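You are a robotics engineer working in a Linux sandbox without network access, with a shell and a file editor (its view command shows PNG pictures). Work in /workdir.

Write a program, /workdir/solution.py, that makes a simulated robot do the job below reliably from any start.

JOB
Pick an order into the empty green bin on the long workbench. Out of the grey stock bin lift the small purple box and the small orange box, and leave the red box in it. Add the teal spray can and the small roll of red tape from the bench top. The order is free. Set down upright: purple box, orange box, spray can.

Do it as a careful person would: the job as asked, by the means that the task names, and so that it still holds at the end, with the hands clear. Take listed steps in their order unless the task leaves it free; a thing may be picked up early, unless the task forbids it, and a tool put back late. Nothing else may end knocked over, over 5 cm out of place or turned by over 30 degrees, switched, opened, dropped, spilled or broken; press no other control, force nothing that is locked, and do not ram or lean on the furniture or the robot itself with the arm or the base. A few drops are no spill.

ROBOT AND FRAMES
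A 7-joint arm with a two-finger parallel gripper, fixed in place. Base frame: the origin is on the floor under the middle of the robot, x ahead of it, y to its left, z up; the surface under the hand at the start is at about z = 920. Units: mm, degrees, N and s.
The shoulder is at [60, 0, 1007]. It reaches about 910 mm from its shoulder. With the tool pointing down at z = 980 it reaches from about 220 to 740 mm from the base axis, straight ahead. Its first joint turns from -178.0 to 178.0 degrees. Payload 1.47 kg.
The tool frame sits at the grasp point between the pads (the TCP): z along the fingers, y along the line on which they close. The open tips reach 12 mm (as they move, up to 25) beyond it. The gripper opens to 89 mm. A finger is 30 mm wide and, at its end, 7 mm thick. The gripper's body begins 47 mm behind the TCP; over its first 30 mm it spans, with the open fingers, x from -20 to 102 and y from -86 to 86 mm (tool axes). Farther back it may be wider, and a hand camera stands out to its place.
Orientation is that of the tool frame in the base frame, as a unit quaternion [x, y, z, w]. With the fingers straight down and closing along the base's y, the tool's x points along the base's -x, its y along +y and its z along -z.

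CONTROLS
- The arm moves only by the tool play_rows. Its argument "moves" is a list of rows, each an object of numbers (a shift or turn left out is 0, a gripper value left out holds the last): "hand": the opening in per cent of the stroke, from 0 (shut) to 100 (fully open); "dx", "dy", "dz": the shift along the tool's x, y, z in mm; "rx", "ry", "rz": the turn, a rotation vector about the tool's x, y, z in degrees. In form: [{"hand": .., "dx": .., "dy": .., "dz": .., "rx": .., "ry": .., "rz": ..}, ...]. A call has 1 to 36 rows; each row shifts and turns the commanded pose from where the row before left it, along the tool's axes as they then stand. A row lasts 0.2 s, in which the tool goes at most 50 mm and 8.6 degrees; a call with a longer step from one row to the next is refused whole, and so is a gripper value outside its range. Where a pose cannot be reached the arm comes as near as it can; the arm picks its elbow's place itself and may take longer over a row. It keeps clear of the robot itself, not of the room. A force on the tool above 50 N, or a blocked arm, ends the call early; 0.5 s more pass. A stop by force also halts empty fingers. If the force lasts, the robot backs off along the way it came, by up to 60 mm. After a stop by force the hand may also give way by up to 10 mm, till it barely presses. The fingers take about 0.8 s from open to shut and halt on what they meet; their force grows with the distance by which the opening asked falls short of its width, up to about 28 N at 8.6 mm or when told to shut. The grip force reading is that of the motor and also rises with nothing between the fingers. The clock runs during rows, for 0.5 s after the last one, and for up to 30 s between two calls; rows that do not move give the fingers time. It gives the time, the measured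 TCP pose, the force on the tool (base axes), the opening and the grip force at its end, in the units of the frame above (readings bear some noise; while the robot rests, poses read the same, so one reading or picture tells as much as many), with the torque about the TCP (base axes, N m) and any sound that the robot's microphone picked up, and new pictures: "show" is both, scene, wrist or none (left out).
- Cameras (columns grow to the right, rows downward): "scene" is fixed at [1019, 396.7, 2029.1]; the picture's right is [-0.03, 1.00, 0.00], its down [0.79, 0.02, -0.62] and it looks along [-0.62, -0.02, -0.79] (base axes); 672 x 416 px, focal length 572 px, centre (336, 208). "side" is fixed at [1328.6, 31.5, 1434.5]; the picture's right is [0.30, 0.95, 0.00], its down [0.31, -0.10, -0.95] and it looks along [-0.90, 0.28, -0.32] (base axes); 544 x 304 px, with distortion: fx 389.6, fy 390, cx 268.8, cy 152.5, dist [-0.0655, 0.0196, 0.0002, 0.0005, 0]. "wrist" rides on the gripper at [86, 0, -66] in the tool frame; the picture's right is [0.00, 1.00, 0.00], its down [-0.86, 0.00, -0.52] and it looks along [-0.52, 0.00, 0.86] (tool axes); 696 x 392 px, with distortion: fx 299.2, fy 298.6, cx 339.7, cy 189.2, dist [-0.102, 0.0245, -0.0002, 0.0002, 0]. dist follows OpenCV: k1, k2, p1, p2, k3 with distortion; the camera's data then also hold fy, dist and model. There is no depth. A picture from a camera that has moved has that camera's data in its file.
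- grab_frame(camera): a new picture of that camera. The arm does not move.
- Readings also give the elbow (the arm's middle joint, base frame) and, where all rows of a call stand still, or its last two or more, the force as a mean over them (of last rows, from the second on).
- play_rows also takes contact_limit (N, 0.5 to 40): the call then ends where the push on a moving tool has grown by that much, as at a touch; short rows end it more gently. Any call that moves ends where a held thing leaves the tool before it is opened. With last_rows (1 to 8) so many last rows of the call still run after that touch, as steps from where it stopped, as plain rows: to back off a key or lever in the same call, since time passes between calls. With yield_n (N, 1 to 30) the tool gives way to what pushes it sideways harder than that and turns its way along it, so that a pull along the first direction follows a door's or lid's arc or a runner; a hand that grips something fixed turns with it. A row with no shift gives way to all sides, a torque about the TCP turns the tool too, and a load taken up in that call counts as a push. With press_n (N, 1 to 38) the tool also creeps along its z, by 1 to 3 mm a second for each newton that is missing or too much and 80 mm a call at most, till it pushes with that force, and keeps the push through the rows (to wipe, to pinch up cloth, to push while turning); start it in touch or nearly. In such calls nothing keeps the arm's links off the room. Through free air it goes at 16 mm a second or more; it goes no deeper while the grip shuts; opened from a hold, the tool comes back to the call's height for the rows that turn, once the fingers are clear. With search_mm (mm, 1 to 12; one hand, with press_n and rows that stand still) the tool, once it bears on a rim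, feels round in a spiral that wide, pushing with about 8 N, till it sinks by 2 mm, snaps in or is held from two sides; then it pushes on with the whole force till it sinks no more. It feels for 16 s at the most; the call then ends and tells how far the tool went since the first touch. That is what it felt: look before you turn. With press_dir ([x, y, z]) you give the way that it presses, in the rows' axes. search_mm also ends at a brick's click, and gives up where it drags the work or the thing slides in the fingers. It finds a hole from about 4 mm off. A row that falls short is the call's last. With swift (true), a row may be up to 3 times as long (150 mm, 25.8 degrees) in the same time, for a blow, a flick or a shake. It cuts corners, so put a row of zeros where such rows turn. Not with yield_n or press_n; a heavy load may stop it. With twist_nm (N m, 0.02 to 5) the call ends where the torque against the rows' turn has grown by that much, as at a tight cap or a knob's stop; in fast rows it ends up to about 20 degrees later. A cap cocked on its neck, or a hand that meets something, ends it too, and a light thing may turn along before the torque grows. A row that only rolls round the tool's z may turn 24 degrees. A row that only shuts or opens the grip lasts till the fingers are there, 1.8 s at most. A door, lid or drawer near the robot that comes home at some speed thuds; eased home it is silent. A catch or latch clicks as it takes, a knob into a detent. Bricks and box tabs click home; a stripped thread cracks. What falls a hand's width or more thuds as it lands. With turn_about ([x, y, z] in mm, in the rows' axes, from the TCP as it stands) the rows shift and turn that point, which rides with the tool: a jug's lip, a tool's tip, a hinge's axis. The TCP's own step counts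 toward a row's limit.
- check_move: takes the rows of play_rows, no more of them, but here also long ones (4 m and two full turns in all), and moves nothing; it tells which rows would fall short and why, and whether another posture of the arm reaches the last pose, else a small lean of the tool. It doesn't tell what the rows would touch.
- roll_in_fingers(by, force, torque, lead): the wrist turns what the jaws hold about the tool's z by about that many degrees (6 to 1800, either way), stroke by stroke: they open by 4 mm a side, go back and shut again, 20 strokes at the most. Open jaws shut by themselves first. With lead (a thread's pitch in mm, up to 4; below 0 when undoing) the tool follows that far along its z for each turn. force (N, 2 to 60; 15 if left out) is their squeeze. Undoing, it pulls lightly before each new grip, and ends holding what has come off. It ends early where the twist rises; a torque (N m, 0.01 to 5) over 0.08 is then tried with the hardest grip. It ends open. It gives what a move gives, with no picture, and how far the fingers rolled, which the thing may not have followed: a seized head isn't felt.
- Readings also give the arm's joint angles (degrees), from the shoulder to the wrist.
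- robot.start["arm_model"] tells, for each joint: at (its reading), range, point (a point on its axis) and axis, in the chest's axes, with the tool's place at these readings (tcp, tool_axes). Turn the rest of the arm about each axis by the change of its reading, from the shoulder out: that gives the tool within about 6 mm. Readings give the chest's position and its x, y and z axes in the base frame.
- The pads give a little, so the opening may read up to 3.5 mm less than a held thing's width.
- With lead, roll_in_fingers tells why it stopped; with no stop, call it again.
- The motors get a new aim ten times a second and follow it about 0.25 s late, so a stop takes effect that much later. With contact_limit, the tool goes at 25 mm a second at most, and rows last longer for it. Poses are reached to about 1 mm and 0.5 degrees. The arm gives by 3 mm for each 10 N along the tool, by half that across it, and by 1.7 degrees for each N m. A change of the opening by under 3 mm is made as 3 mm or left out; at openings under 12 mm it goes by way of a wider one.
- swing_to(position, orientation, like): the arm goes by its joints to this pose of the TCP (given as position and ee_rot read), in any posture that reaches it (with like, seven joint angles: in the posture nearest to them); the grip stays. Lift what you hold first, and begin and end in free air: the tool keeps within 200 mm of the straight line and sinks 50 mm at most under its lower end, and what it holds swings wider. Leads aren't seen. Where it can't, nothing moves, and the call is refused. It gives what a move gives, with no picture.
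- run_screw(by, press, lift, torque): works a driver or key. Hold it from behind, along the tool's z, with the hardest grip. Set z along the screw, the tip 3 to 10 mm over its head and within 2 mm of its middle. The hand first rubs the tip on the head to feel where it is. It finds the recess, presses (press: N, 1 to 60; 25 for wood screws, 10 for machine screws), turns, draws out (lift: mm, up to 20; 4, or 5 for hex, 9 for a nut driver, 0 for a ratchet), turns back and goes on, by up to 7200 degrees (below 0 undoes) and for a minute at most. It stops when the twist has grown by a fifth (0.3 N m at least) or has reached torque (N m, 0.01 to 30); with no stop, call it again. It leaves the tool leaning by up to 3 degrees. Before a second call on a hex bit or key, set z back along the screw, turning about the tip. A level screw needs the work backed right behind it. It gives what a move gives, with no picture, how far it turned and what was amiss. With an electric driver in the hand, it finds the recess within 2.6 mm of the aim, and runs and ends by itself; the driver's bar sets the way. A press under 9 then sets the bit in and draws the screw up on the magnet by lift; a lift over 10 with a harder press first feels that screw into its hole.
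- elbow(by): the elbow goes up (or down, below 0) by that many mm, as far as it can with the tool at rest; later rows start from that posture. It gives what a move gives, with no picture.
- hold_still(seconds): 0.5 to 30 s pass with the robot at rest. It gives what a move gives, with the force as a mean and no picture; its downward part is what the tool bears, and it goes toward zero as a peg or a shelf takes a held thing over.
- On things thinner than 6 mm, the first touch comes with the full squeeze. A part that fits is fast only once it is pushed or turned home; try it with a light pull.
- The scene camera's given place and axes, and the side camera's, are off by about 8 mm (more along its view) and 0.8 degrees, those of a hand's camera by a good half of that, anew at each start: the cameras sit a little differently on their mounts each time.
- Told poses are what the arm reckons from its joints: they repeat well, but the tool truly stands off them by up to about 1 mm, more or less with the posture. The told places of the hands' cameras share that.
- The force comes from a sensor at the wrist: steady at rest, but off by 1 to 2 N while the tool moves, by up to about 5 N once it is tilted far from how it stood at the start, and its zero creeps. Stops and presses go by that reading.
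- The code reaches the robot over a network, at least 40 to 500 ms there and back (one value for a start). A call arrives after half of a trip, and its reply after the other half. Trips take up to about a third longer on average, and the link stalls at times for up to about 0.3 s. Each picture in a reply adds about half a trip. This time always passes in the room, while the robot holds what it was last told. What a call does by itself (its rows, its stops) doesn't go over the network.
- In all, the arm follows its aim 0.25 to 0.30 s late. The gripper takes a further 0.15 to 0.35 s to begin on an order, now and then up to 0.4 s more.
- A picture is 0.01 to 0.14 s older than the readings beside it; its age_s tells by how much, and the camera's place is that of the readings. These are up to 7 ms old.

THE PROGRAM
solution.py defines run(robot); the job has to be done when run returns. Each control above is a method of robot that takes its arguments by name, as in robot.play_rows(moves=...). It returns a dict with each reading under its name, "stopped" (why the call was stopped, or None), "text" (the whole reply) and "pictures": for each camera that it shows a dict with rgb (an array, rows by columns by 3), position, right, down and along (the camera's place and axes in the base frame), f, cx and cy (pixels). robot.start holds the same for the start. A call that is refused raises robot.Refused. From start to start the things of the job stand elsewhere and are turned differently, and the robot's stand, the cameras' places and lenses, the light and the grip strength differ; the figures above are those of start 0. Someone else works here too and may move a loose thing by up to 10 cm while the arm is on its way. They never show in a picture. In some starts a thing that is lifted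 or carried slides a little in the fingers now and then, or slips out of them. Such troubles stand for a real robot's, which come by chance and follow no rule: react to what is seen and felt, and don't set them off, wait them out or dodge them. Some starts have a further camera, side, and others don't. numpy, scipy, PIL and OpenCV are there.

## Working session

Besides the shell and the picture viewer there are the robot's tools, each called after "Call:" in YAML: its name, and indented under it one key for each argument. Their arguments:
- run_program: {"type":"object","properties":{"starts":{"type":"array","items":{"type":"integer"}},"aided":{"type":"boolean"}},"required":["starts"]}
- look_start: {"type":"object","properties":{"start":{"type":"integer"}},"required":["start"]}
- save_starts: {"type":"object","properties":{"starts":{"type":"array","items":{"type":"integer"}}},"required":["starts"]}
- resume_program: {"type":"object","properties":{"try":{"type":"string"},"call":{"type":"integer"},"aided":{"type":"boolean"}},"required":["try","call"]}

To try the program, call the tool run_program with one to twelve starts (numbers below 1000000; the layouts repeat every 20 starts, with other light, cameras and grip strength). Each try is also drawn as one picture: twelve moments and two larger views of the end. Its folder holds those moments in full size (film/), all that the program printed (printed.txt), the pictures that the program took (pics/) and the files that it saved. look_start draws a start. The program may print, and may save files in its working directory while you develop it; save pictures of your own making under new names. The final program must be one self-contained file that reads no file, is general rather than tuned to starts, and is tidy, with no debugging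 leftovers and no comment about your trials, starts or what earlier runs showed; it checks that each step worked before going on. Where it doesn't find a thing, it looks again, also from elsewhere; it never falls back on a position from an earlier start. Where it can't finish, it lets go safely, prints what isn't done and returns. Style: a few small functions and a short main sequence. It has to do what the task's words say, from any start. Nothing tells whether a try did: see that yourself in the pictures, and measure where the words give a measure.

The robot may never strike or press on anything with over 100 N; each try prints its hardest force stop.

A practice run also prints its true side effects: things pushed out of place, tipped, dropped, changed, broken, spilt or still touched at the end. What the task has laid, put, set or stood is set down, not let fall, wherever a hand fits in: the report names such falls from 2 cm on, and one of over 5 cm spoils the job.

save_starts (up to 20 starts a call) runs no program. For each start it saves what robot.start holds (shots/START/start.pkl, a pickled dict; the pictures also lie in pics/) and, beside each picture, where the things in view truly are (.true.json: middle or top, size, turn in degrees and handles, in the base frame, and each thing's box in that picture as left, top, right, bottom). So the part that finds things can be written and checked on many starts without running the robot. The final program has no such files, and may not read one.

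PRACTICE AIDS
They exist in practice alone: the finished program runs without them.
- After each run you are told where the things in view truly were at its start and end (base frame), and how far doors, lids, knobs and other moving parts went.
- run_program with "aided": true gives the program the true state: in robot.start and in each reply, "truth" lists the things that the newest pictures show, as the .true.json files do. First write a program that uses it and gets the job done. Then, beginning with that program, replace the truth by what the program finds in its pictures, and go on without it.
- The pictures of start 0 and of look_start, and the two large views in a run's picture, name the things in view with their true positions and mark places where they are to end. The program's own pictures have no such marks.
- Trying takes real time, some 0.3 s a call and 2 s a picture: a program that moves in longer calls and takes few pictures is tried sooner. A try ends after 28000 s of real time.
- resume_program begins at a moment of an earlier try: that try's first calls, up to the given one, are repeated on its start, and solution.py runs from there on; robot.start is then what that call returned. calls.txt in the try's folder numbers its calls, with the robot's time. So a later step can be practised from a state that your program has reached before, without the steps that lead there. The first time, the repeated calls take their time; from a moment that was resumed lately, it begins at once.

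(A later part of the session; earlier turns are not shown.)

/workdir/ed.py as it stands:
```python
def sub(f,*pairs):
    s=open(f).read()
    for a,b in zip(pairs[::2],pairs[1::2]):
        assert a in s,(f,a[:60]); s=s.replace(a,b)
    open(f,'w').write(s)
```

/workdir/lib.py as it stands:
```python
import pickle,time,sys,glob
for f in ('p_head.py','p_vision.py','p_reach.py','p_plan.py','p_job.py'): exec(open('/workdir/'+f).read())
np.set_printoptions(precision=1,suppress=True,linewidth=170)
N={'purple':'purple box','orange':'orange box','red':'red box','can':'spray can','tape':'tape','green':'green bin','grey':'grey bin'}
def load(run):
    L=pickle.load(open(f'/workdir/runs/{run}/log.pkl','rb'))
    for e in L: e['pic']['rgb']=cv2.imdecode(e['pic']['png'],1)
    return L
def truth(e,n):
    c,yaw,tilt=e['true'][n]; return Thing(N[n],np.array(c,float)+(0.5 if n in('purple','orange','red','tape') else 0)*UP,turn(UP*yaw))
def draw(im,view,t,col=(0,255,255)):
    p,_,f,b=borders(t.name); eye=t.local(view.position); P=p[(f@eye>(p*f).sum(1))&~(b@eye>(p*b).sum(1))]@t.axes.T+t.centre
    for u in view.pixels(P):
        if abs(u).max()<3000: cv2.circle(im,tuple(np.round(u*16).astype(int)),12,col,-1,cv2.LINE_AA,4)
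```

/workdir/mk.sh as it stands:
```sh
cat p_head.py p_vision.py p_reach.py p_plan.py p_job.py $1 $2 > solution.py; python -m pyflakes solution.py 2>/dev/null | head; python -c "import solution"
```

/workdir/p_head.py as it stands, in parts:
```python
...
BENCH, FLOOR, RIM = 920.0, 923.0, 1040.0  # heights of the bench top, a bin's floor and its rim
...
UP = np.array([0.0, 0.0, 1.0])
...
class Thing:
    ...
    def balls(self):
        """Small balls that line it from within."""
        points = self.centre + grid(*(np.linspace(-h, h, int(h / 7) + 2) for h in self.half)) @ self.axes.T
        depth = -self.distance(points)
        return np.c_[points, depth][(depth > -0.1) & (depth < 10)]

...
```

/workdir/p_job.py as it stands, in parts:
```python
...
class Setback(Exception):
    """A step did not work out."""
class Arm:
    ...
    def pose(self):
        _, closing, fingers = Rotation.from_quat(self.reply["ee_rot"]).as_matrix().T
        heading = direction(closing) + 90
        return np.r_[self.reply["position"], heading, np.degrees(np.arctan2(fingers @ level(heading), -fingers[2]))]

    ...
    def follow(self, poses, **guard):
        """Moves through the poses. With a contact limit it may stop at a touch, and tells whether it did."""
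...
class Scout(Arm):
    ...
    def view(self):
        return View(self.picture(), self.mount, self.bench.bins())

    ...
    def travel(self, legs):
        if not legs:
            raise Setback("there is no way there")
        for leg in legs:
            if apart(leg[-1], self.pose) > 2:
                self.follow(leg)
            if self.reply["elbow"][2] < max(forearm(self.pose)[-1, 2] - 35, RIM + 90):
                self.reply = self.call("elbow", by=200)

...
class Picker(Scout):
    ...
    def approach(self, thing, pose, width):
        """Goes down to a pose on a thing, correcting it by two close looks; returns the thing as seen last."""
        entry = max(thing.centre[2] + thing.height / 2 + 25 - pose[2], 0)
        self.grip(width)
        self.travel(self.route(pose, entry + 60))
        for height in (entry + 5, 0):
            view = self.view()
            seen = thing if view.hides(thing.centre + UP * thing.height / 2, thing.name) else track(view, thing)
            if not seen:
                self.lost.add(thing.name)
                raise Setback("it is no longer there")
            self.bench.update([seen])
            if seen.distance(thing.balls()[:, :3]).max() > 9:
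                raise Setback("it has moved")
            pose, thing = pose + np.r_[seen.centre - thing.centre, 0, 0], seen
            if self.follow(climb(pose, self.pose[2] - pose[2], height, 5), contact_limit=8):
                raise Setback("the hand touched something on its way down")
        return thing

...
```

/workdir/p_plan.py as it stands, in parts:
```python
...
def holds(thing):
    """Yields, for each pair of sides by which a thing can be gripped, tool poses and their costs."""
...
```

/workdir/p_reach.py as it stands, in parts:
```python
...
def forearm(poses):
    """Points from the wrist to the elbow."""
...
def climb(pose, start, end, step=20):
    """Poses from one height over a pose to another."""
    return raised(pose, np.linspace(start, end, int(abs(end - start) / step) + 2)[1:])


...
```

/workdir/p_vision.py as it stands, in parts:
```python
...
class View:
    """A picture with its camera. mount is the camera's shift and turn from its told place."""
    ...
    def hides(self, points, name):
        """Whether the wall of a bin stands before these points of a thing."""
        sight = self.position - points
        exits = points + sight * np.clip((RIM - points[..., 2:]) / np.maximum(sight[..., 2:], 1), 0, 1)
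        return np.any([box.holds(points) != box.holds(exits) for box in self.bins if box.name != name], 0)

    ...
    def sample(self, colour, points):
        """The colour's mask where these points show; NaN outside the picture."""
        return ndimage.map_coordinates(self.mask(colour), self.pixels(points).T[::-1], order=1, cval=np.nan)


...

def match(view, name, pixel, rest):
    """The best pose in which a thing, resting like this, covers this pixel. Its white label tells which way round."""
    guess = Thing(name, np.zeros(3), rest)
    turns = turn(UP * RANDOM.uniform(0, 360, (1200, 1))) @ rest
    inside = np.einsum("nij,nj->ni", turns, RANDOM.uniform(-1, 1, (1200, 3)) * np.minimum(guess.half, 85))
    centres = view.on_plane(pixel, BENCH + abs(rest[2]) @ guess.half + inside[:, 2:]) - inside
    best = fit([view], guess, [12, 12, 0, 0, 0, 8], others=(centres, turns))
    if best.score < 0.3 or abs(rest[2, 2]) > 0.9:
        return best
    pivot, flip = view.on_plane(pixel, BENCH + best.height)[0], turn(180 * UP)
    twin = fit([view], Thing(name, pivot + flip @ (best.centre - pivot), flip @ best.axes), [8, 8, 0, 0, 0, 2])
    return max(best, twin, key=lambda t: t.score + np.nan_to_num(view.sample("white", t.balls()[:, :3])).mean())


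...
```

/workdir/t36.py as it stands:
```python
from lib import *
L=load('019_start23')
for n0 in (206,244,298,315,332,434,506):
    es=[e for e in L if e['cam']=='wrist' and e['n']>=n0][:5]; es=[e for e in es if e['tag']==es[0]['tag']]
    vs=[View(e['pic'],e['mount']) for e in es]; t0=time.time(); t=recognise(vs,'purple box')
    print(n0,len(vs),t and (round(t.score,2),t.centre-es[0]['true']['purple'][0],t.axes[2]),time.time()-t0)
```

View /workdir/v/s.png

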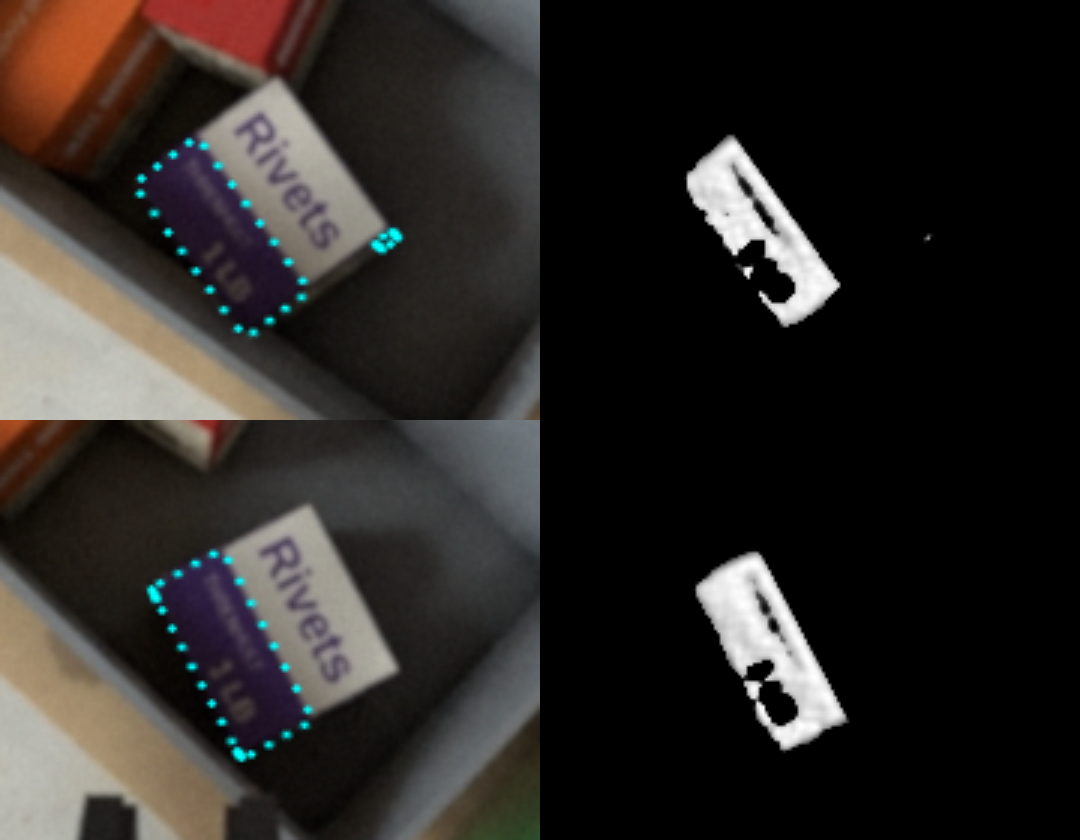

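View /workdir/v/t.png

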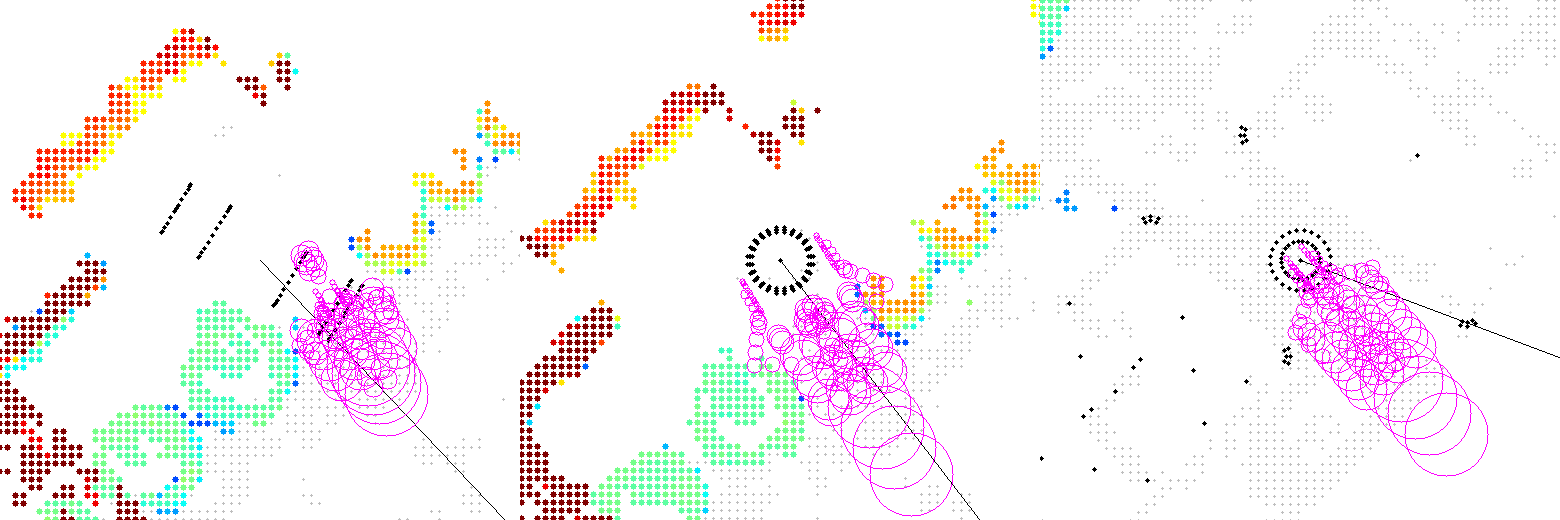

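```bash
cd /workdir && export OMP_NUM_THREADS=1 && cat > e1.py <<'E'
from ed import sub
sub('p_vision.py',
'''    return max(best, twin, key=lambda t: t.score + np.nan_to_num(view.sample("white", t.balls()[:, :3])).mean())
''','''    return max(best, twin, key=lambda thing: thing.score + likelihood(view, thing.balls()[:, :3]))
''',
'''def match(view, name, pixel, rest):
    """The best pose in which a thing, resting like this, covers this pixel. Its white label tells which way round."""
''','''def likelihood(view, points):
    """How well these points do for a thing that has a white label and cannot reach through the wall of a bin."""
    astride = any(0.1 < box.holds(points).mean() < 0.9 for box in view.bins)
    return np.nan_to_num(view.sample("white", points)).mean() - astride


def match(view, name, pixel, rest):
    """The best pose in which a thing, resting like this, covers this pixel."""
''')
sub('t36.py',"View(e['pic'],e['mount'])","View(e['pic'],e['mount'],[truth(e,'grey')])")
E
python e1.py; python t36.py; sh mk.sh d_spy.py
```

```text
206 5 (np.float64(0.76), array([-0.7,  1.9, -3. ]), array([-1.,  0.,  0.])) 0.5238766670227051
244 5 (np.float64(0.61), array([-0.6,  1.3, -3. ]), array([0., 1., 0.])) 0.46512746810913086
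298 2 None 0.2800757884979248
315 2 (np.float64(0.68), array([ 0.7,  1.2, -3. ]), array([0., 1., 0.])) 0.28115344047546387
332 1 (np.float64(0.77), array([-0.3,  1.2, -3. ]), array([0., 1., 0.])) 0.227555513381958
434 2 (np.float64(0.54), array([ 1.9,  0.7, -3. ]), array([0., 1., 0.])) 0.2881176471710205
506 1 (np.float64(0.82), array([-0.5, -0. , -3. ]), array([0., 1., 0.])) 0.2178962230682373
```

Call:
run_program:
  starts: [26,22,39,43,23,21]
  aided: true

```text
start 26: the program ran to its end; ended at 459 s after 299 calls; force stops 0; side effects: none; picture: runs/021_start26/film.png
truly, at the start (base frame, mm): rivets box middle [170.0, 495.0, 965.0], turned -135.0 degrees; green parts bin top [378.0, 169.0, 923.0], turned -133.0 degrees; wall anchors box middle [71.0, 594.0, 965.0], turned -135.0 degrees; starting fluid spray can middle [778.0, 549.0, 1020.0], turned -85.0 degrees; electrical tape roll middle [296.0, 419.0, 929.0], turned 173.0 degrees; parts bin middle [148.0, 573.0, 980.0], turned -135.0 degrees; roofing nails box middle [184.0, 608.0, 965.0], turned -135.0 degrees; parts bin middle [378.0, 169.0, 980.0], turned -133.0 degrees; duct tape roll middle [423.0, 706.0, 1211.0], turned -45.0 degrees
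truly, at the end (base frame, mm): rivets box middle [300.0, 192.0, 965.0], turned -133.0 degrees; green parts bin top [376.0, 170.0, 923.0], turned -133.0 degrees; wall anchors box middle [402.0, 97.0, 965.0], turned -133.0 degrees; starting fluid spray can middle [411.0, 207.0, 1023.0], turned -54.0 degrees; electrical tape roll middle [358.0, 151.0, 932.0], turned -165.0 degrees; parts bin middle [376.0, 170.0, 980.0], turned -133.0 degrees
spray can: it is caught on something
spray can: the hand touched something on its way down
spray can: the hand touched something on its way down
spray can: it is caught on something

start 22: the program ran to its end; ended at 390 s after 254 calls; force stops 0; side effects: none; picture: runs/021_start22/film.png
truly, at the start (base frame, mm): rivets box middle [99.0, 495.0, 965.0], turned -135.0 degrees; green parts bin top [435.0, 94.0, 923.0], turned 40.0 degrees; wall anchors box middle [0.0, 594.0, 965.0], turned -135.0 degrees; starting fluid spray can middle [660.0, 561.0, 953.0], turned 148.0 degrees; electrical tape roll middle [163.0, 349.0, 929.0], turned -123.0 degrees; parts bin middle [78.0, 573.0, 980.0], turned -135.0 degrees; roofing nails box middle [113.0, 608.0, 965.0], turned -135.0 degrees
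truly, at the end (base frame, mm): rivets box middle [363.0, 124.0, 965.0], turned -140.0 degrees; green parts bin top [435.0, 94.0, 923.0], turned 40.0 degrees; wall anchors box middle [453.0, 18.0, 965.0], turned -140.0 degrees; starting fluid spray can middle [468.0, 126.0, 1023.0], turned 132.0 degrees; electrical tape roll middle [414.0, 77.0, 932.0], turned 179.0 degrees; parts bin middle [435.0, 94.0, 980.0], turned 40.0 degrees

start 39: the program ran to its end; ended at 430 s after 223 calls; force stops 0; side effects: none; picture: runs/021_start39/film.png
truly, at the start (base frame, mm): rivets box middle [134.0, 601.0, 965.0], turned -135.0 degrees; green parts bin top [349.0, 377.0, 923.0], turned -40.0 degrees; wall anchors box middle [35.0, 700.0, 965.0], turned -135.0 degrees; starting fluid spray can middle [633.0, 472.0, 1020.0], turned 50.0 degrees; electrical tape roll middle [244.0, 494.0, 929.0], turned 136.0 degrees; parts bin middle [349.0, 377.0, 980.0], turned -40.0 degrees
truly, at the end (base frame, mm): rivets box middle [420.0, 407.0, 965.0], turned -40.0 degrees; green parts bin top [349.0, 377.0, 923.0], turned -40.0 degrees; wall anchors box middle [301.0, 296.0, 965.0], turned -130.0 degrees; starting fluid spray can middle [311.0, 407.0, 1023.0], turned 79.0 degrees; electrical tape roll middle [369.0, 360.0, 932.0], turned 92.0 degrees; parts bin middle [349.0, 377.0, 980.0], turned -40.0 degrees
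tape: the grip missed

start 43: the program ran to its end; ended at 313 s after 225 calls; force stops 0; side effects: none; picture: runs/021_start43/film.png
truly, at the start (base frame, mm): rivets box middle [134.0, 601.0, 965.0], turned -135.0 degrees; green parts bin top [389.0, 361.0, 923.0], turned -135.0 degrees; wall anchors box middle [35.0, 700.0, 965.0], turned -135.0 degrees; starting fluid spray can middle [431.0, 533.0, 1020.0], turned -129.0 degrees; electrical tape roll middle [150.0, 424.0, 929.0], turned 56.0 degrees
truly, at the end (base frame, mm): rivets box middle [317.0, 386.0, 965.0], turned -135.0 degrees; green parts bin top [389.0, 361.0, 923.0], turned -135.0 degrees; wall anchors box middle [415.0, 288.0, 965.0], turned -135.0 degrees; starting fluid spray can middle [426.0, 394.0, 1023.0], turned -144.0 degrees; electrical tape roll middle [374.0, 344.0, 932.0], turned 60.0 degrees; parts bin middle [389.0, 361.0, 980.0], turned -135.0 degrees
tape: it has moved

start 23: the program ran to its end; ended at 308 s after 220 calls; force stops 0; side effects: none; picture: runs/021_start23/film.png
truly, at the start (base frame, mm): rivets box middle [134.0, 601.0, 965.0], turned -135.0 degrees; green parts bin top [389.0, 361.0, 923.0], turned -135.0 degrees; wall anchors box middle [35.0, 700.0, 965.0], turned -135.0 degrees; starting fluid spray can middle [431.0, 533.0, 1020.0], turned -129.0 degrees; electrical tape roll middle [150.0, 424.0, 929.0], turned 56.0 degrees; parts bin middle [113.0, 679.0, 980.0], turned -135.0 degrees; roofing nails box middle [148.0, 714.0, 965.0], turned -135.0 degrees; parts bin middle [389.0, 361.0, 980.0], turned -135.0 degrees
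truly, at the end (base frame, mm): rivets box middle [413.0, 286.0, 965.0], turned -135.0 degrees; green parts bin top [389.0, 361.0, 923.0], turned -135.0 degrees; wall anchors box middle [314.0, 385.0, 965.0], turned -135.0 degrees; starting fluid spray can middle [424.0, 394.0, 1023.0], turned -139.0 degrees; electrical tape roll middle [370.0, 343.0, 932.0], turned 53.0 degrees; parts bin middle [389.0, 361.0, 980.0], turned -135.0 degrees

start 21: the program ran to its end; ended at 329 s after 220 calls; force stops 0; side effects: none; picture: runs/021_start21/film.png
truly, at the start (base frame, mm): rivets box middle [170.0, 495.0, 965.0], turned -135.0 degrees; green parts bin top [428.0, 355.0, 923.0], turned -136.0 degrees; wall anchors box middle [71.0, 594.0, 965.0], turned -135.0 degrees; starting fluid spray can middle [590.0, 424.0, 1020.0], turned 26.0 degrees; electrical tape roll middle [49.0, 431.0, 929.0], turned -32.0 degrees; parts bin middle [428.0, 355.0, 980.0], turned -136.0 degrees; parts bin middle [148.0, 573.0, 980.0], turned -135.0 degrees; roofing nails box middle [184.0, 608.0, 965.0], turned -135.0 degrees; duct tape roll middle [423.0, 706.0, 1211.0], turned -45.0 degrees; friction tape roll middle [455.0, 738.0, 1211.0], turned -45.0 degrees; quart floor paint can middle [624.0, 585.0, 981.0], turned 21.0 degrees; quart varnish can middle [535.0, 681.0, 981.0], turned -17.0 degrees
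truly, at the end (base frame, mm): rivets box middle [355.0, 379.0, 965.0], turned -136.0 degrees; green parts bin top [428.0, 355.0, 923.0], turned -136.0 degrees; wall anchors box middle [450.0, 278.0, 965.0], turned -136.0 degrees; starting fluid spray can middle [464.0, 387.0, 1023.0], turned 30.0 degrees; electrical tape roll middle [415.0, 339.0, 932.0], turned -43.0 degrees; parts bin middle [428.0, 355.0, 980.0], turned -136.0 degrees; duct tape roll middle [423.0, 706.0, 1211.0], turned -45.0 degrees; friction tape roll middle [455.0, 738.0, 1211.0], turned -45.0 degrees; marking spray can middle [746.0, 434.0, 1020.0], turned 39.0 degrees
tape: it has moved
```

```bash
cd /workdir; cp solution.py sol_021.py; grep -v "recognise.*None" runs/021_start26/out.txt | grep -v "track \(green\|grey\|red\|purple\|orange\|tape\)" | cut -c1-220 | tail -62
```

```text
   scan #68 t95 cpu4 spray can [ 759.5  564.1 1020. ] True
   choose_grasp #74 t104 cpu1 tape [295.4 420.  946.  354.7  -5. ] r481 roll-66 cost 5.7 depth -7
   check_load #86 t124 cpu0 drop -2.0 [ 1.1 -0.1 14.5] tape s0.62 up[-0.0, 0.0, 1.0] err [-0.8 -0.1 -2.4]
   pick #86 t124 cpu0 w 60.0 F [0.2, -0.1, 0.0] joints [30.8, 4.2, 28.9, 111.4, 2.3, 67.0, 63.9]
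   check_load #91 t132 cpu0 drop 2.0 [ 1.3 -0.1 16.4] tape s0.62 up[-0.0, 0.0, 1.0] err [-1.7 -0.2  0. ]
   set_down #96 t146 cpu0 True [358.6 149.2 949.  376.9  -4.7] r334 roll-10 dz 0.3 uv [-28.   -0.1]
   choose_grasp #106 t159 cpu1 purple box [168.5 496.  997.   45.1   0. ] r508 roll-33 cost 15.6 depth 11
   check_load #118 t178 cpu0 drop 2.0 [-0.5 -0.4 33.3] purple s0.72 up[0.0, 0.0, 1.0] err [ 0.  -0.2  1.6] tilt 1
   pick #118 t178 cpu0 w 60.0 F [0.3, 0.0, -3.8] joints [35.1, 7.9, 45.6, 101.2, -6.3, 73.3, 36.9]
   check_load #123 t186 cpu0 drop 0.0 [-0.5 -0.4 33.3] purple s0.72 up[0.0, 0.0, 1.0] err [ 0.1 -0.7  1.8] dyaw 0.0
   set_down #128 t200 cpu0 True [302.2 191.4 998.8  46.9   0.2] r309 roll9 dz -1.7 uv [-35.6  69.6]
   choose_grasp #138 t212 cpu1 orange box [ 70.4 595.7 997.   45.4   0. ] r596 roll-44 cost 15.7 depth 11
   check_load #150 t232 cpu0 drop 2.0 [-1.   0.4 33. ] orange s0.77 up[-0.0, -0.0, 1.0] err [0.5 0.7 1.6] tilt 1
   pick #150 t232 cpu0 w 60.0 F [0.2, -0.2, -3.7] joints [49.8, 37.2, 60.7, 73.9, -32.0, 86.5, 61.2]
   check_load #155 t242 cpu0 drop 0.0 [-1.   0.4 33. ] orange s0.77 up[-0.0, 0.0, 1.0] err [0.3 0.5 2. ] dyaw 0.3
   set_down #160 t256 cpu0 True [404.8  96.4 998.5  47.    0.1] r358 roll31 dz -1.6 uv [-35.1 -69.6]
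      track can s0.80 up[0.0, 0.0, 1.0] err [-1.2  0.5  0. ]
   choose_grasp #170 t269 cpu0 spray can [ 766.6  543.3 1106.   391.5   70. ] r891 roll-6 cost 38.1 depth 14
   TEXT call 176 t 277.8 out of reach, approached as far as the arm can: row 1 [746.5, 527.6, 1205.4] F [0.4, -0.4, 0.8] w 79.5
      track can s0.59 up[0.0, 0.0, 1.0] err [-2.7 -0.8  0. ]
      track can s0.63 up[0.0, 0.0, 1.0] err [-3.  -0.5  0. ]
   TEXT call 180 t 284.3 the upper arm leant on something, up to 8 N [764.1, 542.4, 1112.8] F [2.4, 0.5, 7.3] w 79.5
   TEXT call 182 t 288.3 the upper arm leant on something, up to 10 N [763.4, 540.2, 1130.5] F [0.2, -0.3, -2.5] w 66.0
   !! moved marking spray can (array([ 747.,  434., 1020.]), 40.0, 0) -> [ 747.  430. 1021.] 40.0 2 t 292.3 tcp [762.4, 541.0, 1114.1]
   let_go #184 t292 cpu0 [ 762.4  541.  1114.1   31.2   70.1]
spray can: it is caught on something
   !! moved marking spray can (array([ 747.,  430., 1021.]), 40.0, 2) -> [ 747.  434. 1020.] 40.0 0 t 295.2 tcp [717.7, 505.8, 1288.1]
      recognise can s0.80 up[0.0, 0.0, 1.0] err [-0.4  1.6  0. ]
   scan #196 t306 cpu5 spray can [ 773.7  547.1 1020. ] True
   choose_grasp #198 t306 cpu0 spray can [ 765.4  545.3 1103.   391.6   70. ] r892 roll-6 cost 39.7 depth 17
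   TEXT call 203 t 319.3 the forearm leant on something, up to 6 N [744.1, 530.2, 1204.5] F [0.3, -0.2, 1.0] w 79.5
   TEXT call 204 t 320.9 out of reach, approached as far as the arm can: row 1|the forearm leant on something, up to 4 N [745.1, 528.8, 1204.7] F [0.6, -0.2, 1.0] w 79.5
      track can s0.58 up[0.0, 0.0, 1.0] err [-1.4  0.1  0. ]
      track can s0.61 up[0.0, 0.0, 1.0] err [-1.3  0.1  0. ]
spray can: the hand touched something on its way down
      track can s0.79 up[-0.0, 0.0, 1.0] err [-0.4  0.8  0. ]
   choose_grasp #214 t334 cpu0 spray can [ 765.4  544.5 1106.   391.6   70. ] r891 roll-6 cost 36.0 depth 14
      track can s0.58 up[0.0, -0.0, 1.0] err [-1.7 -0.1  0. ]
      track can s0.62 up[0.0, -0.0, 1.0] err [-1.8  0.2  0. ]
spray can: the hand touched something on its way down
      track can s0.80 up[0.0, 0.0, 1.0] err [-0.7  0.8  0. ]
   choose_grasp #229 t355 cpu0 spray can [ 765.1  544.5 1106.   391.6   70. ] r891 roll-6 cost 36.0 depth 14
      track can s0.58 up[0.0, 0.0, 1.0] err [-1.8  0.2  0. ]
      track can s0.61 up[0.0, 0.0, 1.0] err [-1.6 -0.   0. ]
   let_go #242 t378 cpu0 [ 762.4  541.8 1115.3   31.4   69.9]
spray can: it is caught on something
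      recognise can s0.80 up[0.0, 0.0, 1.0] err [-0.6  0.2  0. ]
   scan #254 t391 cpu5 spray can [ 772.7  548.  1020. ] True
   choose_grasp #255 t391 cpu0 spray can [ 763.2  544.9 1112.   391.7   70. ] r890 roll-6 cost 35.0 depth 8
      track can s0.58 up[-0.0, 0.0, 1.0] err [-1.8 -1.1  0. ]
      track can s0.62 up[-0.0, 0.0, 1.0] err [-1.3 -0.5  0. ]
   check_load #267 t415 cpu0 drop 0.0 [-84.1   0.3  44.1] can s0.62 up[-0.0, -0.0, 1.0] err [-1.4  0.4 -1.3]
   pick #267 t415 cpu0 w 65.7 F [0.1, -0.1, -2.5] joints [39.3, 59.4, -4.5, 36.3, -14.3, 15.4, 19.3]
   check_load #272 t425 cpu0 drop 0.0 [-84.1   0.3  44.1] can s0.62 up[0.01, -0.0, 1.0] err [-2.  -0.  -1.5]
   elbow 276 [   7.6 -141.   -35.3] [ 404.4  194.8 1116.4   61.8   69.8] [39.1, -51.0, -19.4, 157.1, 63.4, 29.0, -89.1]
   set_down #277 t438 cpu0 True [ 404.   194.3 1117.2   62.    69.7] r395 roll33 dz -0.7 uv [36.2 -2.9]
      track can s0.65 up[-0.0, -0.0, 1.0] err [-2.7  0.6  0. ]
      track can s0.51 up[-0.0, 0.0, 1.0] err [-2.8 -0.5  0. ]
      track can s0.51 up[-0.0, -0.0, 1.0] err [-2.9 -0.4  0. ]
      track can s0.60 up[0.0, 0.0, 1.0] err [-3.1 -0.8  0. ]
      track can s0.63 up[0.0, -0.0, 1.0] err [-2.5  0.6  0. ]
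cpu 55
```

```bash
cd /workdir && grep -v "recognise.*None" runs/021_start39/out.txt | grep -v "track \(green\|grey\|red\)" | cut -c1-220 | sed -n 14,50p;  grep -v "recognise.*None" runs/021_start22/out.txt | grep  "can\|drag\|elbow\|TEXT\|check (\|set_down" | cut -c1-220
```

```text
   scan #39 t72 cpu7 red box [169.4 728.9 962.5] True
      recognise can s0.77 up[0.0, 0.0, 1.0] err [-4.8 -2.   0. ]
   scan #53 t99 cpu4 spray can [ 635.5  471.4 1020. ] True
      track tape s0.88 up[-0.0, 0.0, 1.0] err [-1.8 -0.2  0.5]
      track purple s0.72 up[0.0, 0.0, 1.0] err [-2.  -0.2 -2.5] dyaw 0.3
   choose_grasp #58 t108 cpu1 tape [242.2 493.8 949.  339.7   0. ] r526 roll-90 cost 6.9 depth -10
   !! moved tape (array([244., 494., 929.]), 136.0, 0) -> [300. 574. 929.] 130.0 0 t 126.6 tcp [242.4, 494.0, 969.2]
tape: the grip missed
      recognise tape s0.88 up[0.0, 0.0, 1.0] err [-2.4 -1.5  0.5]
   scan #82 t155 cpu4 tape [242.2 493.8 929.5] True
   choose_grasp #83 t155 cpu2 tape [297.6 572.5 949.  133.5  -5. ] r620 roll66 cost 10.0 depth -10
   check_load #95 t184 cpu0 drop 0 [ 1.8  0.1 19.8] tape s0.88 up[-0.0, 0.01, 1.0] err [ 0.6 -0.7 -0.3] tilt 1
   pick #95 t184 cpu0 w 60.0 F [-0.2, -0.2, -0.4] joints [64.0, 32.7, 7.8, 70.7, -9.2, 79.4, -60.8]
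   check_load #100 t192 cpu0 drop 0.0 [ 1.8  0.1 19.8] tape s0.88 up[-0.0, 0.0, 1.0] err [ 0.  -0.5  0.1]
   set_down #105 t207 cpu0 True [367.9 359.1 952.4  95.2  -5.1] r473 roll46 dz 0.6 uv [27.9 -0.1]
      track tape s0.85 up[0.0, -0.0, 1.0] err [-2.3 -0.5  0.5]
      track purple s0.76 up[0.0, 0.0, 1.0] err [-0.7 -0.1  0.5] dyaw 0.3
      track orange s0.77 up[0.0, 0.0, 1.0] err [-0.9  0.2 -2.5] dyaw 0.3
   choose_grasp #115 t223 cpu1 purple box [133.3 600.9 997.   45.3   0. ] r605 roll-38 cost 16.0 depth 11
      track purple s0.69 up[0.0, 0.0, 1.0] err [0.6 1.  0.5] dyaw 0.2
      track purple s0.72 up[0.0, 0.0, 1.0] err [-0.5 -0.2  0.5] dyaw 0.4
   check_load #127 t247 cpu0 drop 2.0 [-0.2  0.2 33.3] purple s0.72 up[-0.0, 0.0, 1.0] err [-0.8  0.6  2.1] dyaw 0.5
   pick #127 t247 cpu0 w 60.0 F [-0.4, 0.1, -4.0] joints [60.1, 30.4, 33.6, 71.5, -16.3, 82.8, 46.5]
   check_load #132 t256 cpu0 drop 2.0 [-0.2  0.2 35.3] purple s0.72 up[-0.0, -0.0, 1.0] err [-0.5  0.   2.1] dyaw 0.1
      track tape None
   check_load #135 t262 cpu0 drop 0.0 [-0.2  0.2 35.3] purple s0.72 up[0.0, 0.0, 1.0] err [ 1.1 -1.1  1.2] dyaw 0.0
      track tape s0.61 up[0.0, -0.0, 1.0] err [-2.4 -0.3  0.5]
      track can s0.70 up[-0.0, 0.0, 1.0] err [-5.3  0.4  0. ]
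   set_down #140 t278 cpu0 True [ 419.7  406.9 1000.8  140.    -0. ] r543 roll91 dz -1.6 uv [35.8 69.8]
      track tape s0.86 up[0.0, 0.0, 1.0] err [-2.1 -0.5  0.5]
      track purple s0.79 up[-0.0, 0.0, 1.0] err [-2.1 -0.5  0.5] dyaw 0.1
      track orange s0.58 up[0.0, 0.0, 1.0] err [-1.7 -0.   0.5] dyaw 0.2
   choose_grasp #150 t294 cpu1 orange box [ 33.3 700.  997.   45.2  15. ] r700 roll-47 cost 20.2 depth 11
      track orange s0.68 up[0.0, 0.0, 1.0] err [-0.9 -0.6  0.5] dyaw 0.1
      track orange s0.72 up[0.0, 0.0, 1.0] err [0.1 0.4 0.5] dyaw 0.0
   check_load #162 t319 cpu0 drop 2.0 [-8.6  0.7 32.2] orange s0.72 up[-0.0, 0.0, 1.0] err [-0.4  0.6  2.3] dyaw 0.2
   pick #162 t319 cpu0 w 60.0 F [-0.4, 0.1, -3.6] joints [81.4, 46.5, 32.3, 47.9, -35.9, 82.7, 60.3]
   scan #25 t28 cpu7 green bin [433.7  98.4 980. ] True
   scan #39 t51 cpu8 red box [112.8 609.7 962.5] True
   scan #52 t71 cpu4 tape [163.7 350.4 929.5] True
      recognise can s0.54 up[-1.0, 0.0, 0.0] err [-0.9  4.1  0. ] tilt 90
   scan #65 t86 cpu4 spray can [686.9 579.  953. ] True
   set_down #92 t132 cpu0 True [415.2  78.1 949.1   9.6   0.2] r364 roll-3 dz 0.2 uv [27.9 -0.3]
   set_down #125 t186 cpu0 True [ 363.   124.9 1007.5   40.1   -0.2] r328 roll18 dz -0.7 uv [ 37.1 -70.2]
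   set_down #158 t243 cpu0 True [453.8  18.4 999.2  40.    0.1] r394 roll37 dz -1.2 uv [36.4 69.8]
      track can s0.56 up[1.0, -0.0, 0.0] err [-0.   2.7  0. ] tilt 90
   choose_grasp #167 t255 cpu0 spray can None cost inf depth 0
      track can s0.50 up[1.0, 0.0, 0.0] err [2.5 3.7 0. ] tilt 90
      track can s0.43 up[1.0, 0.0, 0.0] err [1.8 4.3 0. ] tilt 90
   !! moved can (array([661., 560., 952.]), 148.0, 90) -> [549. 359. 952.] 147.0 90 t 278.5 tcp [503.4, 285.7, 1012.6]
   drag #179 t278 cpu0 True [ 503.4  285.7 1012.6   29.9   25.6]
      track can s0.59 up[1.0, 0.0, 0.0] err [1.2 2.4 1. ] tilt 90
   choose_grasp #185 t285 cpu2 spray can [572.  395.  951.   57.1   0. ] r647 roll19 cost 4.3 depth 35
      track can s0.67 up[1.0, 0.0, 0.0] err [0.3 0.8 1. ] tilt 90
      track can s0.58 up[1.0, 0.0, 0.0] err [0.8 2.1 1. ] tilt 90
   check_load #197 t307 cpu0 drop 0 [-40.6   0.3  -3.2] can s0.58 up[1.0, 0.0, 0.0] err [ 2.6 -0.  -1.4] tilt 90
   check_load #202 t317 cpu0 drop 2.0 [-42.6   0.3  -3.2] can s0.58 up[0.0, -0.0, 1.0] err [ 0.7 -0.1 -5.2] tilt 3
   !! moved can (array([ 381.,  505., 1022.]), 180.0, 3) -> [ 383.  510. 1020.] 180.0 0 t 329.9 tcp [380.1, 502.5, 1064.6]
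   set_down #207 t330 cpu0 True [ 380.5  503.2 1062.6   75.    90. ] r597 roll17 dz 2.0 uv [-220.5 -347.6]
      track can s0.70 up[-0.0, 0.0, 1.0] err [-1.4 -0.5  0. ]
   choose_grasp #213 t337 cpu0 spray can [ 381.6  509.5 1085.    57.7    0. ] r602 roll0 cost 2.4 depth 35
      track can s0.79 up[0.0, -0.0, 1.0] err [0.1 1.3 0. ]
      track can s0.45 up[0.0, -0.0, 1.0] err [2.2 3.3 0. ]
   check_load #225 t355 cpu0 drop -6.0 [ 0.4  0.1 59.2] can s0.45 up[0.0, -0.0, 1.0] err [ 4.7  0.1 -6.1]
   check_load #230 t362 cpu0 drop 0.0 [ 0.4  0.1 59.2] can s0.45 up[0.0, -0.0, 1.0] err [ 3.8  0.4 -6.2] tilt 1
   set_down #235 t375 cpu0 True [ 472.6  126.4 1082.2   10.2   -0.1] r432 roll-7 dz 6.5 uv [-47.8  -0.3]
      track can s0.74 up[-0.0, 0.0, 1.0] err [0.4 0.  0. ]
      track can s0.59 up[-0.0, 0.0, 1.0] err [-0.6 -1.2  0. ]
      track can s0.58 up[0.0, -0.0, 1.0] err [-0.8 -0.   0. ]
      track can s0.66 up[-0.0, -0.0, 1.0] err [-0.7 -1.2  0. ]
      track can s0.72 up[-0.0, 0.0, 1.0] err [0.2 0.2 0. ]
```

```bash
cd /workdir && export OMP_NUM_THREADS=1 && cat > e1.py <<'E'
from ed import sub
sub('p_job.py',
'''            if self.reply["elbow"][2] < max(forearm(self.pose)[-1, 2] - 35, RIM + 90):
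''','''            sag = forearm(self.pose)[-1, 2] - self.reply["elbow"][2]
            if sag > 35 or forearm(legs[-1][-1])[-1, 2] < RIM + 120:
''',
'''        entry = max(thing.centre[2] + thing.height / 2 + 25 - pose[2], 0)
''','''        top = thing.centre[2] + thing.height / 2
        entry = max(top + 25 - pose[2], 0)
''',
'''view.hides(thing.centre + UP * thing.height / 2, thing.name)''','''view.hides(np.r_[thing.centre[:2], top], thing.name)''',
'''height, 5), contact_limit=8):
                raise Setback("the hand touched something on its way down")
''','''height, 4), contact_limit=5):
                self.follow(climb(self.pose, 0, 4))
                if self.pose[2] > top + 2:
                    raise Setback("the hand touched something on its way down")
''')
E
python e1.py; sh mk.sh d_spy.py
```

```text
(no output)
```

Call:
run_program:
  starts: [46,20,24,25,27,28,29,30,31,32]
  aided: true

```text
start 46: the program ran to its end; ended at 368 s after 219 calls; force stops 0; side effects: none; picture: runs/022_start46/film.png
truly, at the start (base frame, mm): rivets box middle [170.0, 495.0, 965.0], turned -135.0 degrees; green parts bin top [378.0, 169.0, 923.0], turned -133.0 degrees; wall anchors box middle [71.0, 594.0, 965.0], turned -135.0 degrees; starting fluid spray can middle [778.0, 549.0, 1020.0], turned -85.0 degrees; electrical tape roll middle [296.0, 419.0, 929.0], turned 173.0 degrees; parts bin middle [378.0, 169.0, 980.0], turned -133.0 degrees; marking spray can middle [746.0, 434.0, 1020.0], turned 39.0 degrees; flat file middle [774.0, 158.0, 930.0], turned -45.0 degrees; lubricant spray can middle [815.0, 373.0, 1020.0], turned -83.0 degrees; quart floor paint can middle [624.0, 585.0, 981.0], turned 21.0 degrees
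truly, at the end (base frame, mm): rivets box middle [303.0, 191.0, 965.0], turned -134.0 degrees; green parts bin top [378.0, 169.0, 923.0], turned -133.0 degrees; wall anchors box middle [405.0, 96.0, 965.0], turned -133.0 degrees; starting fluid spray can middle [412.0, 205.0, 1023.0], turned -61.0 degrees; electrical tape roll middle [361.0, 151.0, 932.0], turned -164.0 degrees; parts bin middle [378.0, 169.0, 980.0], turned -133.0 degrees

start 20: the program ran to its end; ended at 319 s after 216 calls; force stops 0; side effects: none; picture: runs/022_start20/film.png
truly, at the start (base frame, mm): rivets box middle [134.0, 601.0, 965.0], turned -135.0 degrees; green parts bin top [340.0, 282.0, 923.0], turned -124.0 degrees; wall anchors box middle [35.0, 700.0, 965.0], turned -135.0 degrees; starting fluid spray can middle [555.0, 486.0, 1020.0], turned 88.0 degrees; electrical tape roll middle [307.0, 575.0, 929.0], turned -69.0 degrees; parts bin middle [340.0, 282.0, 980.0], turned -124.0 degrees; parts bin middle [113.0, 679.0, 980.0], turned -135.0 degrees; roofing nails box middle [148.0, 714.0, 965.0], turned -135.0 degrees; duct tape roll middle [387.0, 812.0, 1211.0], turned -45.0 degrees
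truly, at the end (base frame, mm): rivets box middle [376.0, 214.0, 965.0], turned -124.0 degrees; green parts bin top [340.0, 282.0, 923.0], turned -124.0 degrees; wall anchors box middle [262.0, 292.0, 965.0], turned -123.0 degrees; starting fluid spray can middle [366.0, 321.0, 1023.0], turned 86.0 degrees; electrical tape roll middle [324.0, 261.0, 932.0], turned -33.0 degrees; parts bin middle [340.0, 282.0, 980.0], turned -124.0 degrees

start 24: the program ran to its end; ended at 625 s after 376 calls; force stops 0; side effects: none; picture: runs/022_start24/film.png
truly, at the start (base frame, mm): rivets box middle [99.0, 566.0, 965.0], turned -135.0 degrees; green parts bin top [353.0, 260.0, 923.0], turned -40.0 degrees; wall anchors box middle [0.0, 665.0, 965.0], turned -135.0 degrees; starting fluid spray can middle [432.0, 504.0, 1020.0], turned 130.0 degrees; electrical tape roll middle [-12.0, 474.0, 929.0], turned 29.0 degrees; parts bin middle [353.0, 260.0, 980.0], turned -40.0 degrees; parts bin middle [78.0, 643.0, 980.0], turned -135.0 degrees; roofing nails box middle [113.0, 679.0, 965.0], turned -135.0 degrees; duct tape roll middle [352.0, 776.0, 1211.0], turned -45.0 degrees; friction tape roll middle [385.0, 809.0, 1211.0], turned -45.0 degrees; quart floor paint can middle [553.0, 656.0, 981.0], turned 21.0 degrees
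truly, at the end (base frame, mm): rivets box middle [287.0, 232.0, 965.0], turned 140.0 degrees; green parts bin top [353.0, 260.0, 923.0], turned -40.0 degrees; wall anchors box middle [404.0, 338.0, 965.0], turned -130.0 degrees; starting fluid spray can middle [393.0, 230.0, 1023.0], turned 110.0 degrees; electrical tape roll middle [340.0, 280.0, 932.0], turned -49.0 degrees; parts bin middle [353.0, 260.0, 980.0], turned -40.0 degrees
tape: it slipped out of the hand
tape: it has moved
tape: it slipped out of the hand
tape: it slipped out of the hand
tape: it slipped out of the hand
spray can: it slid in the fingers

start 25: the program ran to its end; ended at 442 s after 272 calls; force stops 0; side effects: none; picture: runs/022_start25/film.png
truly, at the start (base frame, mm): rivets box middle [420.0, 230.0, 965.0], turned 180.0 degrees; green parts bin top [371.0, -269.0, 923.0], turned -179.0 degrees; wall anchors box middle [420.0, 370.0, 965.0], turned 180.0 degrees; starting fluid spray can middle [640.0, -55.0, 1020.0], turned -141.0 degrees; electrical tape roll middle [282.0, 83.0, 929.0], turned -138.0 degrees; parts bin middle [371.0, -269.0, 980.0], turned -179.0 degrees; flat file middle [609.0, -436.0, 930.0], turned -90.0 degrees; spirit level middle [527.0, -501.0, 946.0], turned -86.0 degrees; marking spray can middle [784.0, -221.0, 1020.0], turned -6.0 degrees; lubricant spray can middle [790.0, -313.0, 1020.0], turned -128.0 degrees
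truly, at the end (base frame, mm): rivets box middle [333.0, -201.0, 965.0], turned -179.0 degrees; green parts bin top [371.0, -269.0, 923.0], turned -179.0 degrees; wall anchors box middle [336.0, -341.0, 965.0], turned -179.0 degrees; starting fluid spray can middle [419.0, -267.0, 1023.0], turned -179.0 degrees; electrical tape roll middle [344.0, -269.0, 932.0], turned 158.0 degrees; parts bin middle [371.0, -269.0, 980.0], turned -179.0 degrees
orange box: it slid in the fingers
spray can: it slid in the fingers

start 27: the program ran to its end; ended at 313 s after 211 calls; force stops 0; side effects: none; picture: runs/022_start27/film.png
truly, at the start (base frame, mm): rivets box middle [134.0, 601.0, 965.0], turned -135.0 degrees; green parts bin top [406.0, 262.0, 923.0], turned 44.0 degrees; wall anchors box middle [35.0, 700.0, 965.0], turned -135.0 degrees; starting fluid spray can middle [574.0, 472.0, 1020.0], turned 54.0 degrees; electrical tape roll middle [312.0, 530.0, 929.0], turned 36.0 degrees; parts bin middle [406.0, 262.0, 980.0], turned 44.0 degrees
truly, at the end (base frame, mm): rivets box middle [334.0, 288.0, 965.0], turned -137.0 degrees; green parts bin top [406.0, 262.0, 923.0], turned 44.0 degrees; wall anchors box middle [436.0, 190.0, 965.0], turned -135.0 degrees; starting fluid spray can middle [443.0, 295.0, 1023.0], turned 55.0 degrees; electrical tape roll middle [393.0, 246.0, 932.0], turned 6.0 degrees; parts bin middle [406.0, 262.0, 980.0], turned 44.0 degrees

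start 28: the program ran to its end; ended at 344 s after 215 calls; force stops 0; side effects: none; picture: runs/022_start28/film.png
truly, at the start (base frame, mm): rivets box middle [170.0, 566.0, 965.0], turned -135.0 degrees; green parts bin top [468.0, 427.0, 923.0], turned 50.0 degrees; wall anchors box middle [71.0, 665.0, 965.0], turned -135.0 degrees; starting fluid spray can middle [734.0, 371.0, 1020.0], turned 57.0 degrees; electrical tape roll middle [175.0, 367.0, 929.0], turned 122.0 degrees; parts bin middle [468.0, 427.0, 980.0], turned 50.0 degrees; flat file middle [774.0, 229.0, 930.0], turned -45.0 degrees; marking spray can middle [746.0, 505.0, 1020.0], turned 39.0 degrees; lubricant spray can middle [815.0, 444.0, 1020.0], turned -83.0 degrees; spirit level middle [762.0, 125.0, 946.0], turned -41.0 degrees; quart floor paint can middle [624.0, 656.0, 981.0], turned 21.0 degrees
truly, at the end (base frame, mm): rivets box middle [391.0, 445.0, 965.0], turned -130.0 degrees; green parts bin top [468.0, 427.0, 923.0], turned 50.0 degrees; wall anchors box middle [498.0, 354.0, 965.0], turned -131.0 degrees; starting fluid spray can middle [500.0, 464.0, 1023.0], turned 78.0 degrees; electrical tape roll middle [451.0, 406.0, 932.0], turned 105.0 degrees; parts bin middle [468.0, 427.0, 980.0], turned 50.0 degrees; duct tape roll middle [423.0, 776.0, 1211.0], turned -45.0 degrees; marking spray can middle [746.0, 505.0, 1020.0], turned 39.0 degrees; friction tape roll middle [455.0, 809.0, 1211.0], turned -45.0 degrees

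start 29: the program ran to its end; ended at 395 s after 225 calls; force stops 0; side effects: none; picture: runs/022_start29/film.png
truly, at the start (base frame, mm): rivets box middle [134.0, 460.0, 965.0], turned -135.0 degrees; green parts bin top [368.0, 185.0, 923.0], turned 49.0 degrees; wall anchors box middle [35.0, 559.0, 965.0], turned -135.0 degrees; starting fluid spray can middle [549.0, 269.0, 1020.0], turned -40.0 degrees; electrical tape roll middle [278.0, 394.0, 929.0], turned -113.0 degrees; parts bin middle [368.0, 185.0, 980.0], turned 49.0 degrees; parts bin middle [113.0, 537.0, 980.0], turned -135.0 degrees; duct tape roll middle [387.0, 670.0, 1211.0], turned -45.0 degrees; roofing nails box middle [148.0, 573.0, 965.0], turned -135.0 degrees
truly, at the end (base frame, mm): rivets box middle [292.0, 205.0, 965.0], turned -131.0 degrees; green parts bin top [368.0, 185.0, 923.0], turned 49.0 degrees; wall anchors box middle [398.0, 113.0, 965.0], turned -131.0 degrees; starting fluid spray can middle [399.0, 222.0, 1023.0], turned -35.0 degrees; electrical tape roll middle [351.0, 166.0, 932.0], turned 171.0 degrees; parts bin middle [368.0, 185.0, 980.0], turned 49.0 degrees
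tape: it has moved

start 30: the program ran to its end; ended at 473 s after 286 calls; force stops 0; side effects: none; picture: runs/022_start30/film.png
truly, at the start (base frame, mm): rivets box middle [99.0, 495.0, 965.0], turned -135.0 degrees; green parts bin top [381.0, 234.0, 923.0], turned 149.0 degrees; wall anchors box middle [0.0, 594.0, 965.0], turned -135.0 degrees; starting fluid spray can middle [466.0, 489.0, 1020.0], turned -24.0 degrees; electrical tape roll middle [-4.0, 420.0, 929.0], turned 139.0 degrees; parts bin middle [78.0, 573.0, 980.0], turned -135.0 degrees; roofing nails box middle [113.0, 608.0, 965.0], turned -135.0 degrees; duct tape roll middle [352.0, 706.0, 1211.0], turned -45.0 degrees
truly, at the end (base frame, mm): rivets box middle [419.0, 319.0, 965.0], turned -121.0 degrees; green parts bin top [381.0, 234.0, 923.0], turned 149.0 degrees; wall anchors box middle [316.0, 193.0, 965.0], turned 149.0 degrees; starting fluid spray can middle [421.0, 209.0, 1023.0], turned -31.0 degrees; electrical tape roll middle [362.0, 246.0, 932.0], turned 75.0 degrees; parts bin middle [381.0, 234.0, 980.0], turned 149.0 degrees
tape: it has moved
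purple box: it slipped out of the hand
spray can: it slipped out of the hand

start 31: the program ran to its end; ended at 410 s after 245 calls; force stops 0; side effects: none; picture: runs/022_start31/film.png
truly, at the start (base frame, mm): rivets box middle [99.0, 566.0, 965.0], turned -135.0 degrees; green parts bin top [406.0, 158.0, 923.0], turned -137.0 degrees; wall anchors box middle [0.0, 665.0, 965.0], turned -135.0 degrees; starting fluid spray can middle [462.0, 491.0, 1020.0], turned -5.0 degrees; electrical tape roll middle [105.0, 397.0, 929.0], turned 173.0 degrees; parts bin middle [406.0, 158.0, 980.0], turned -137.0 degrees; flat file middle [703.0, 229.0, 930.0], turned -45.0 degrees; spirit level middle [691.0, 125.0, 946.0], turned -41.0 degrees; marking spray can middle [676.0, 505.0, 1020.0], turned 39.0 degrees
truly, at the end (base frame, mm): rivets box middle [427.0, 82.0, 965.0], turned -137.0 degrees; green parts bin top [406.0, 158.0, 923.0], turned -137.0 degrees; wall anchors box middle [327.0, 190.0, 965.0], turned -137.0 degrees; starting fluid spray can middle [439.0, 192.0, 1023.0], turned -20.0 degrees; electrical tape roll middle [385.0, 141.0, 932.0], turned 128.0 degrees; parts bin middle [406.0, 158.0, 980.0], turned -137.0 degrees
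purple box: it slipped out of the hand

start 32: the program ran to its end; ended at 324 s after 212 calls; force stops 0; side effects: none; picture: runs/022_start32/film.png
truly, at the start (base frame, mm): rivets box middle [134.0, 530.0, 965.0], turned -135.0 degrees; green parts bin top [389.0, 290.0, 923.0], turned -135.0 degrees; wall anchors box middle [35.0, 629.0, 965.0], turned -135.0 degrees; starting fluid spray can middle [461.0, 516.0, 1020.0], turned 8.0 degrees; electrical tape roll middle [140.0, 363.0, 929.0], turned 60.0 degrees; parts bin middle [113.0, 608.0, 980.0], turned -135.0 degrees; roofing nails box middle [148.0, 643.0, 965.0], turned -135.0 degrees
truly, at the end (base frame, mm): rivets box middle [317.0, 315.0, 965.0], turned -135.0 degrees; green parts bin top [389.0, 290.0, 923.0], turned -135.0 degrees; wall anchors box middle [415.0, 215.0, 965.0], turned -135.0 degrees; starting fluid spray can middle [426.0, 322.0, 1023.0], turned 1.0 degrees; electrical tape roll middle [371.0, 272.0, 932.0], turned 54.0 degrees; parts bin middle [389.0, 290.0, 980.0], turned -135.0 degrees
```

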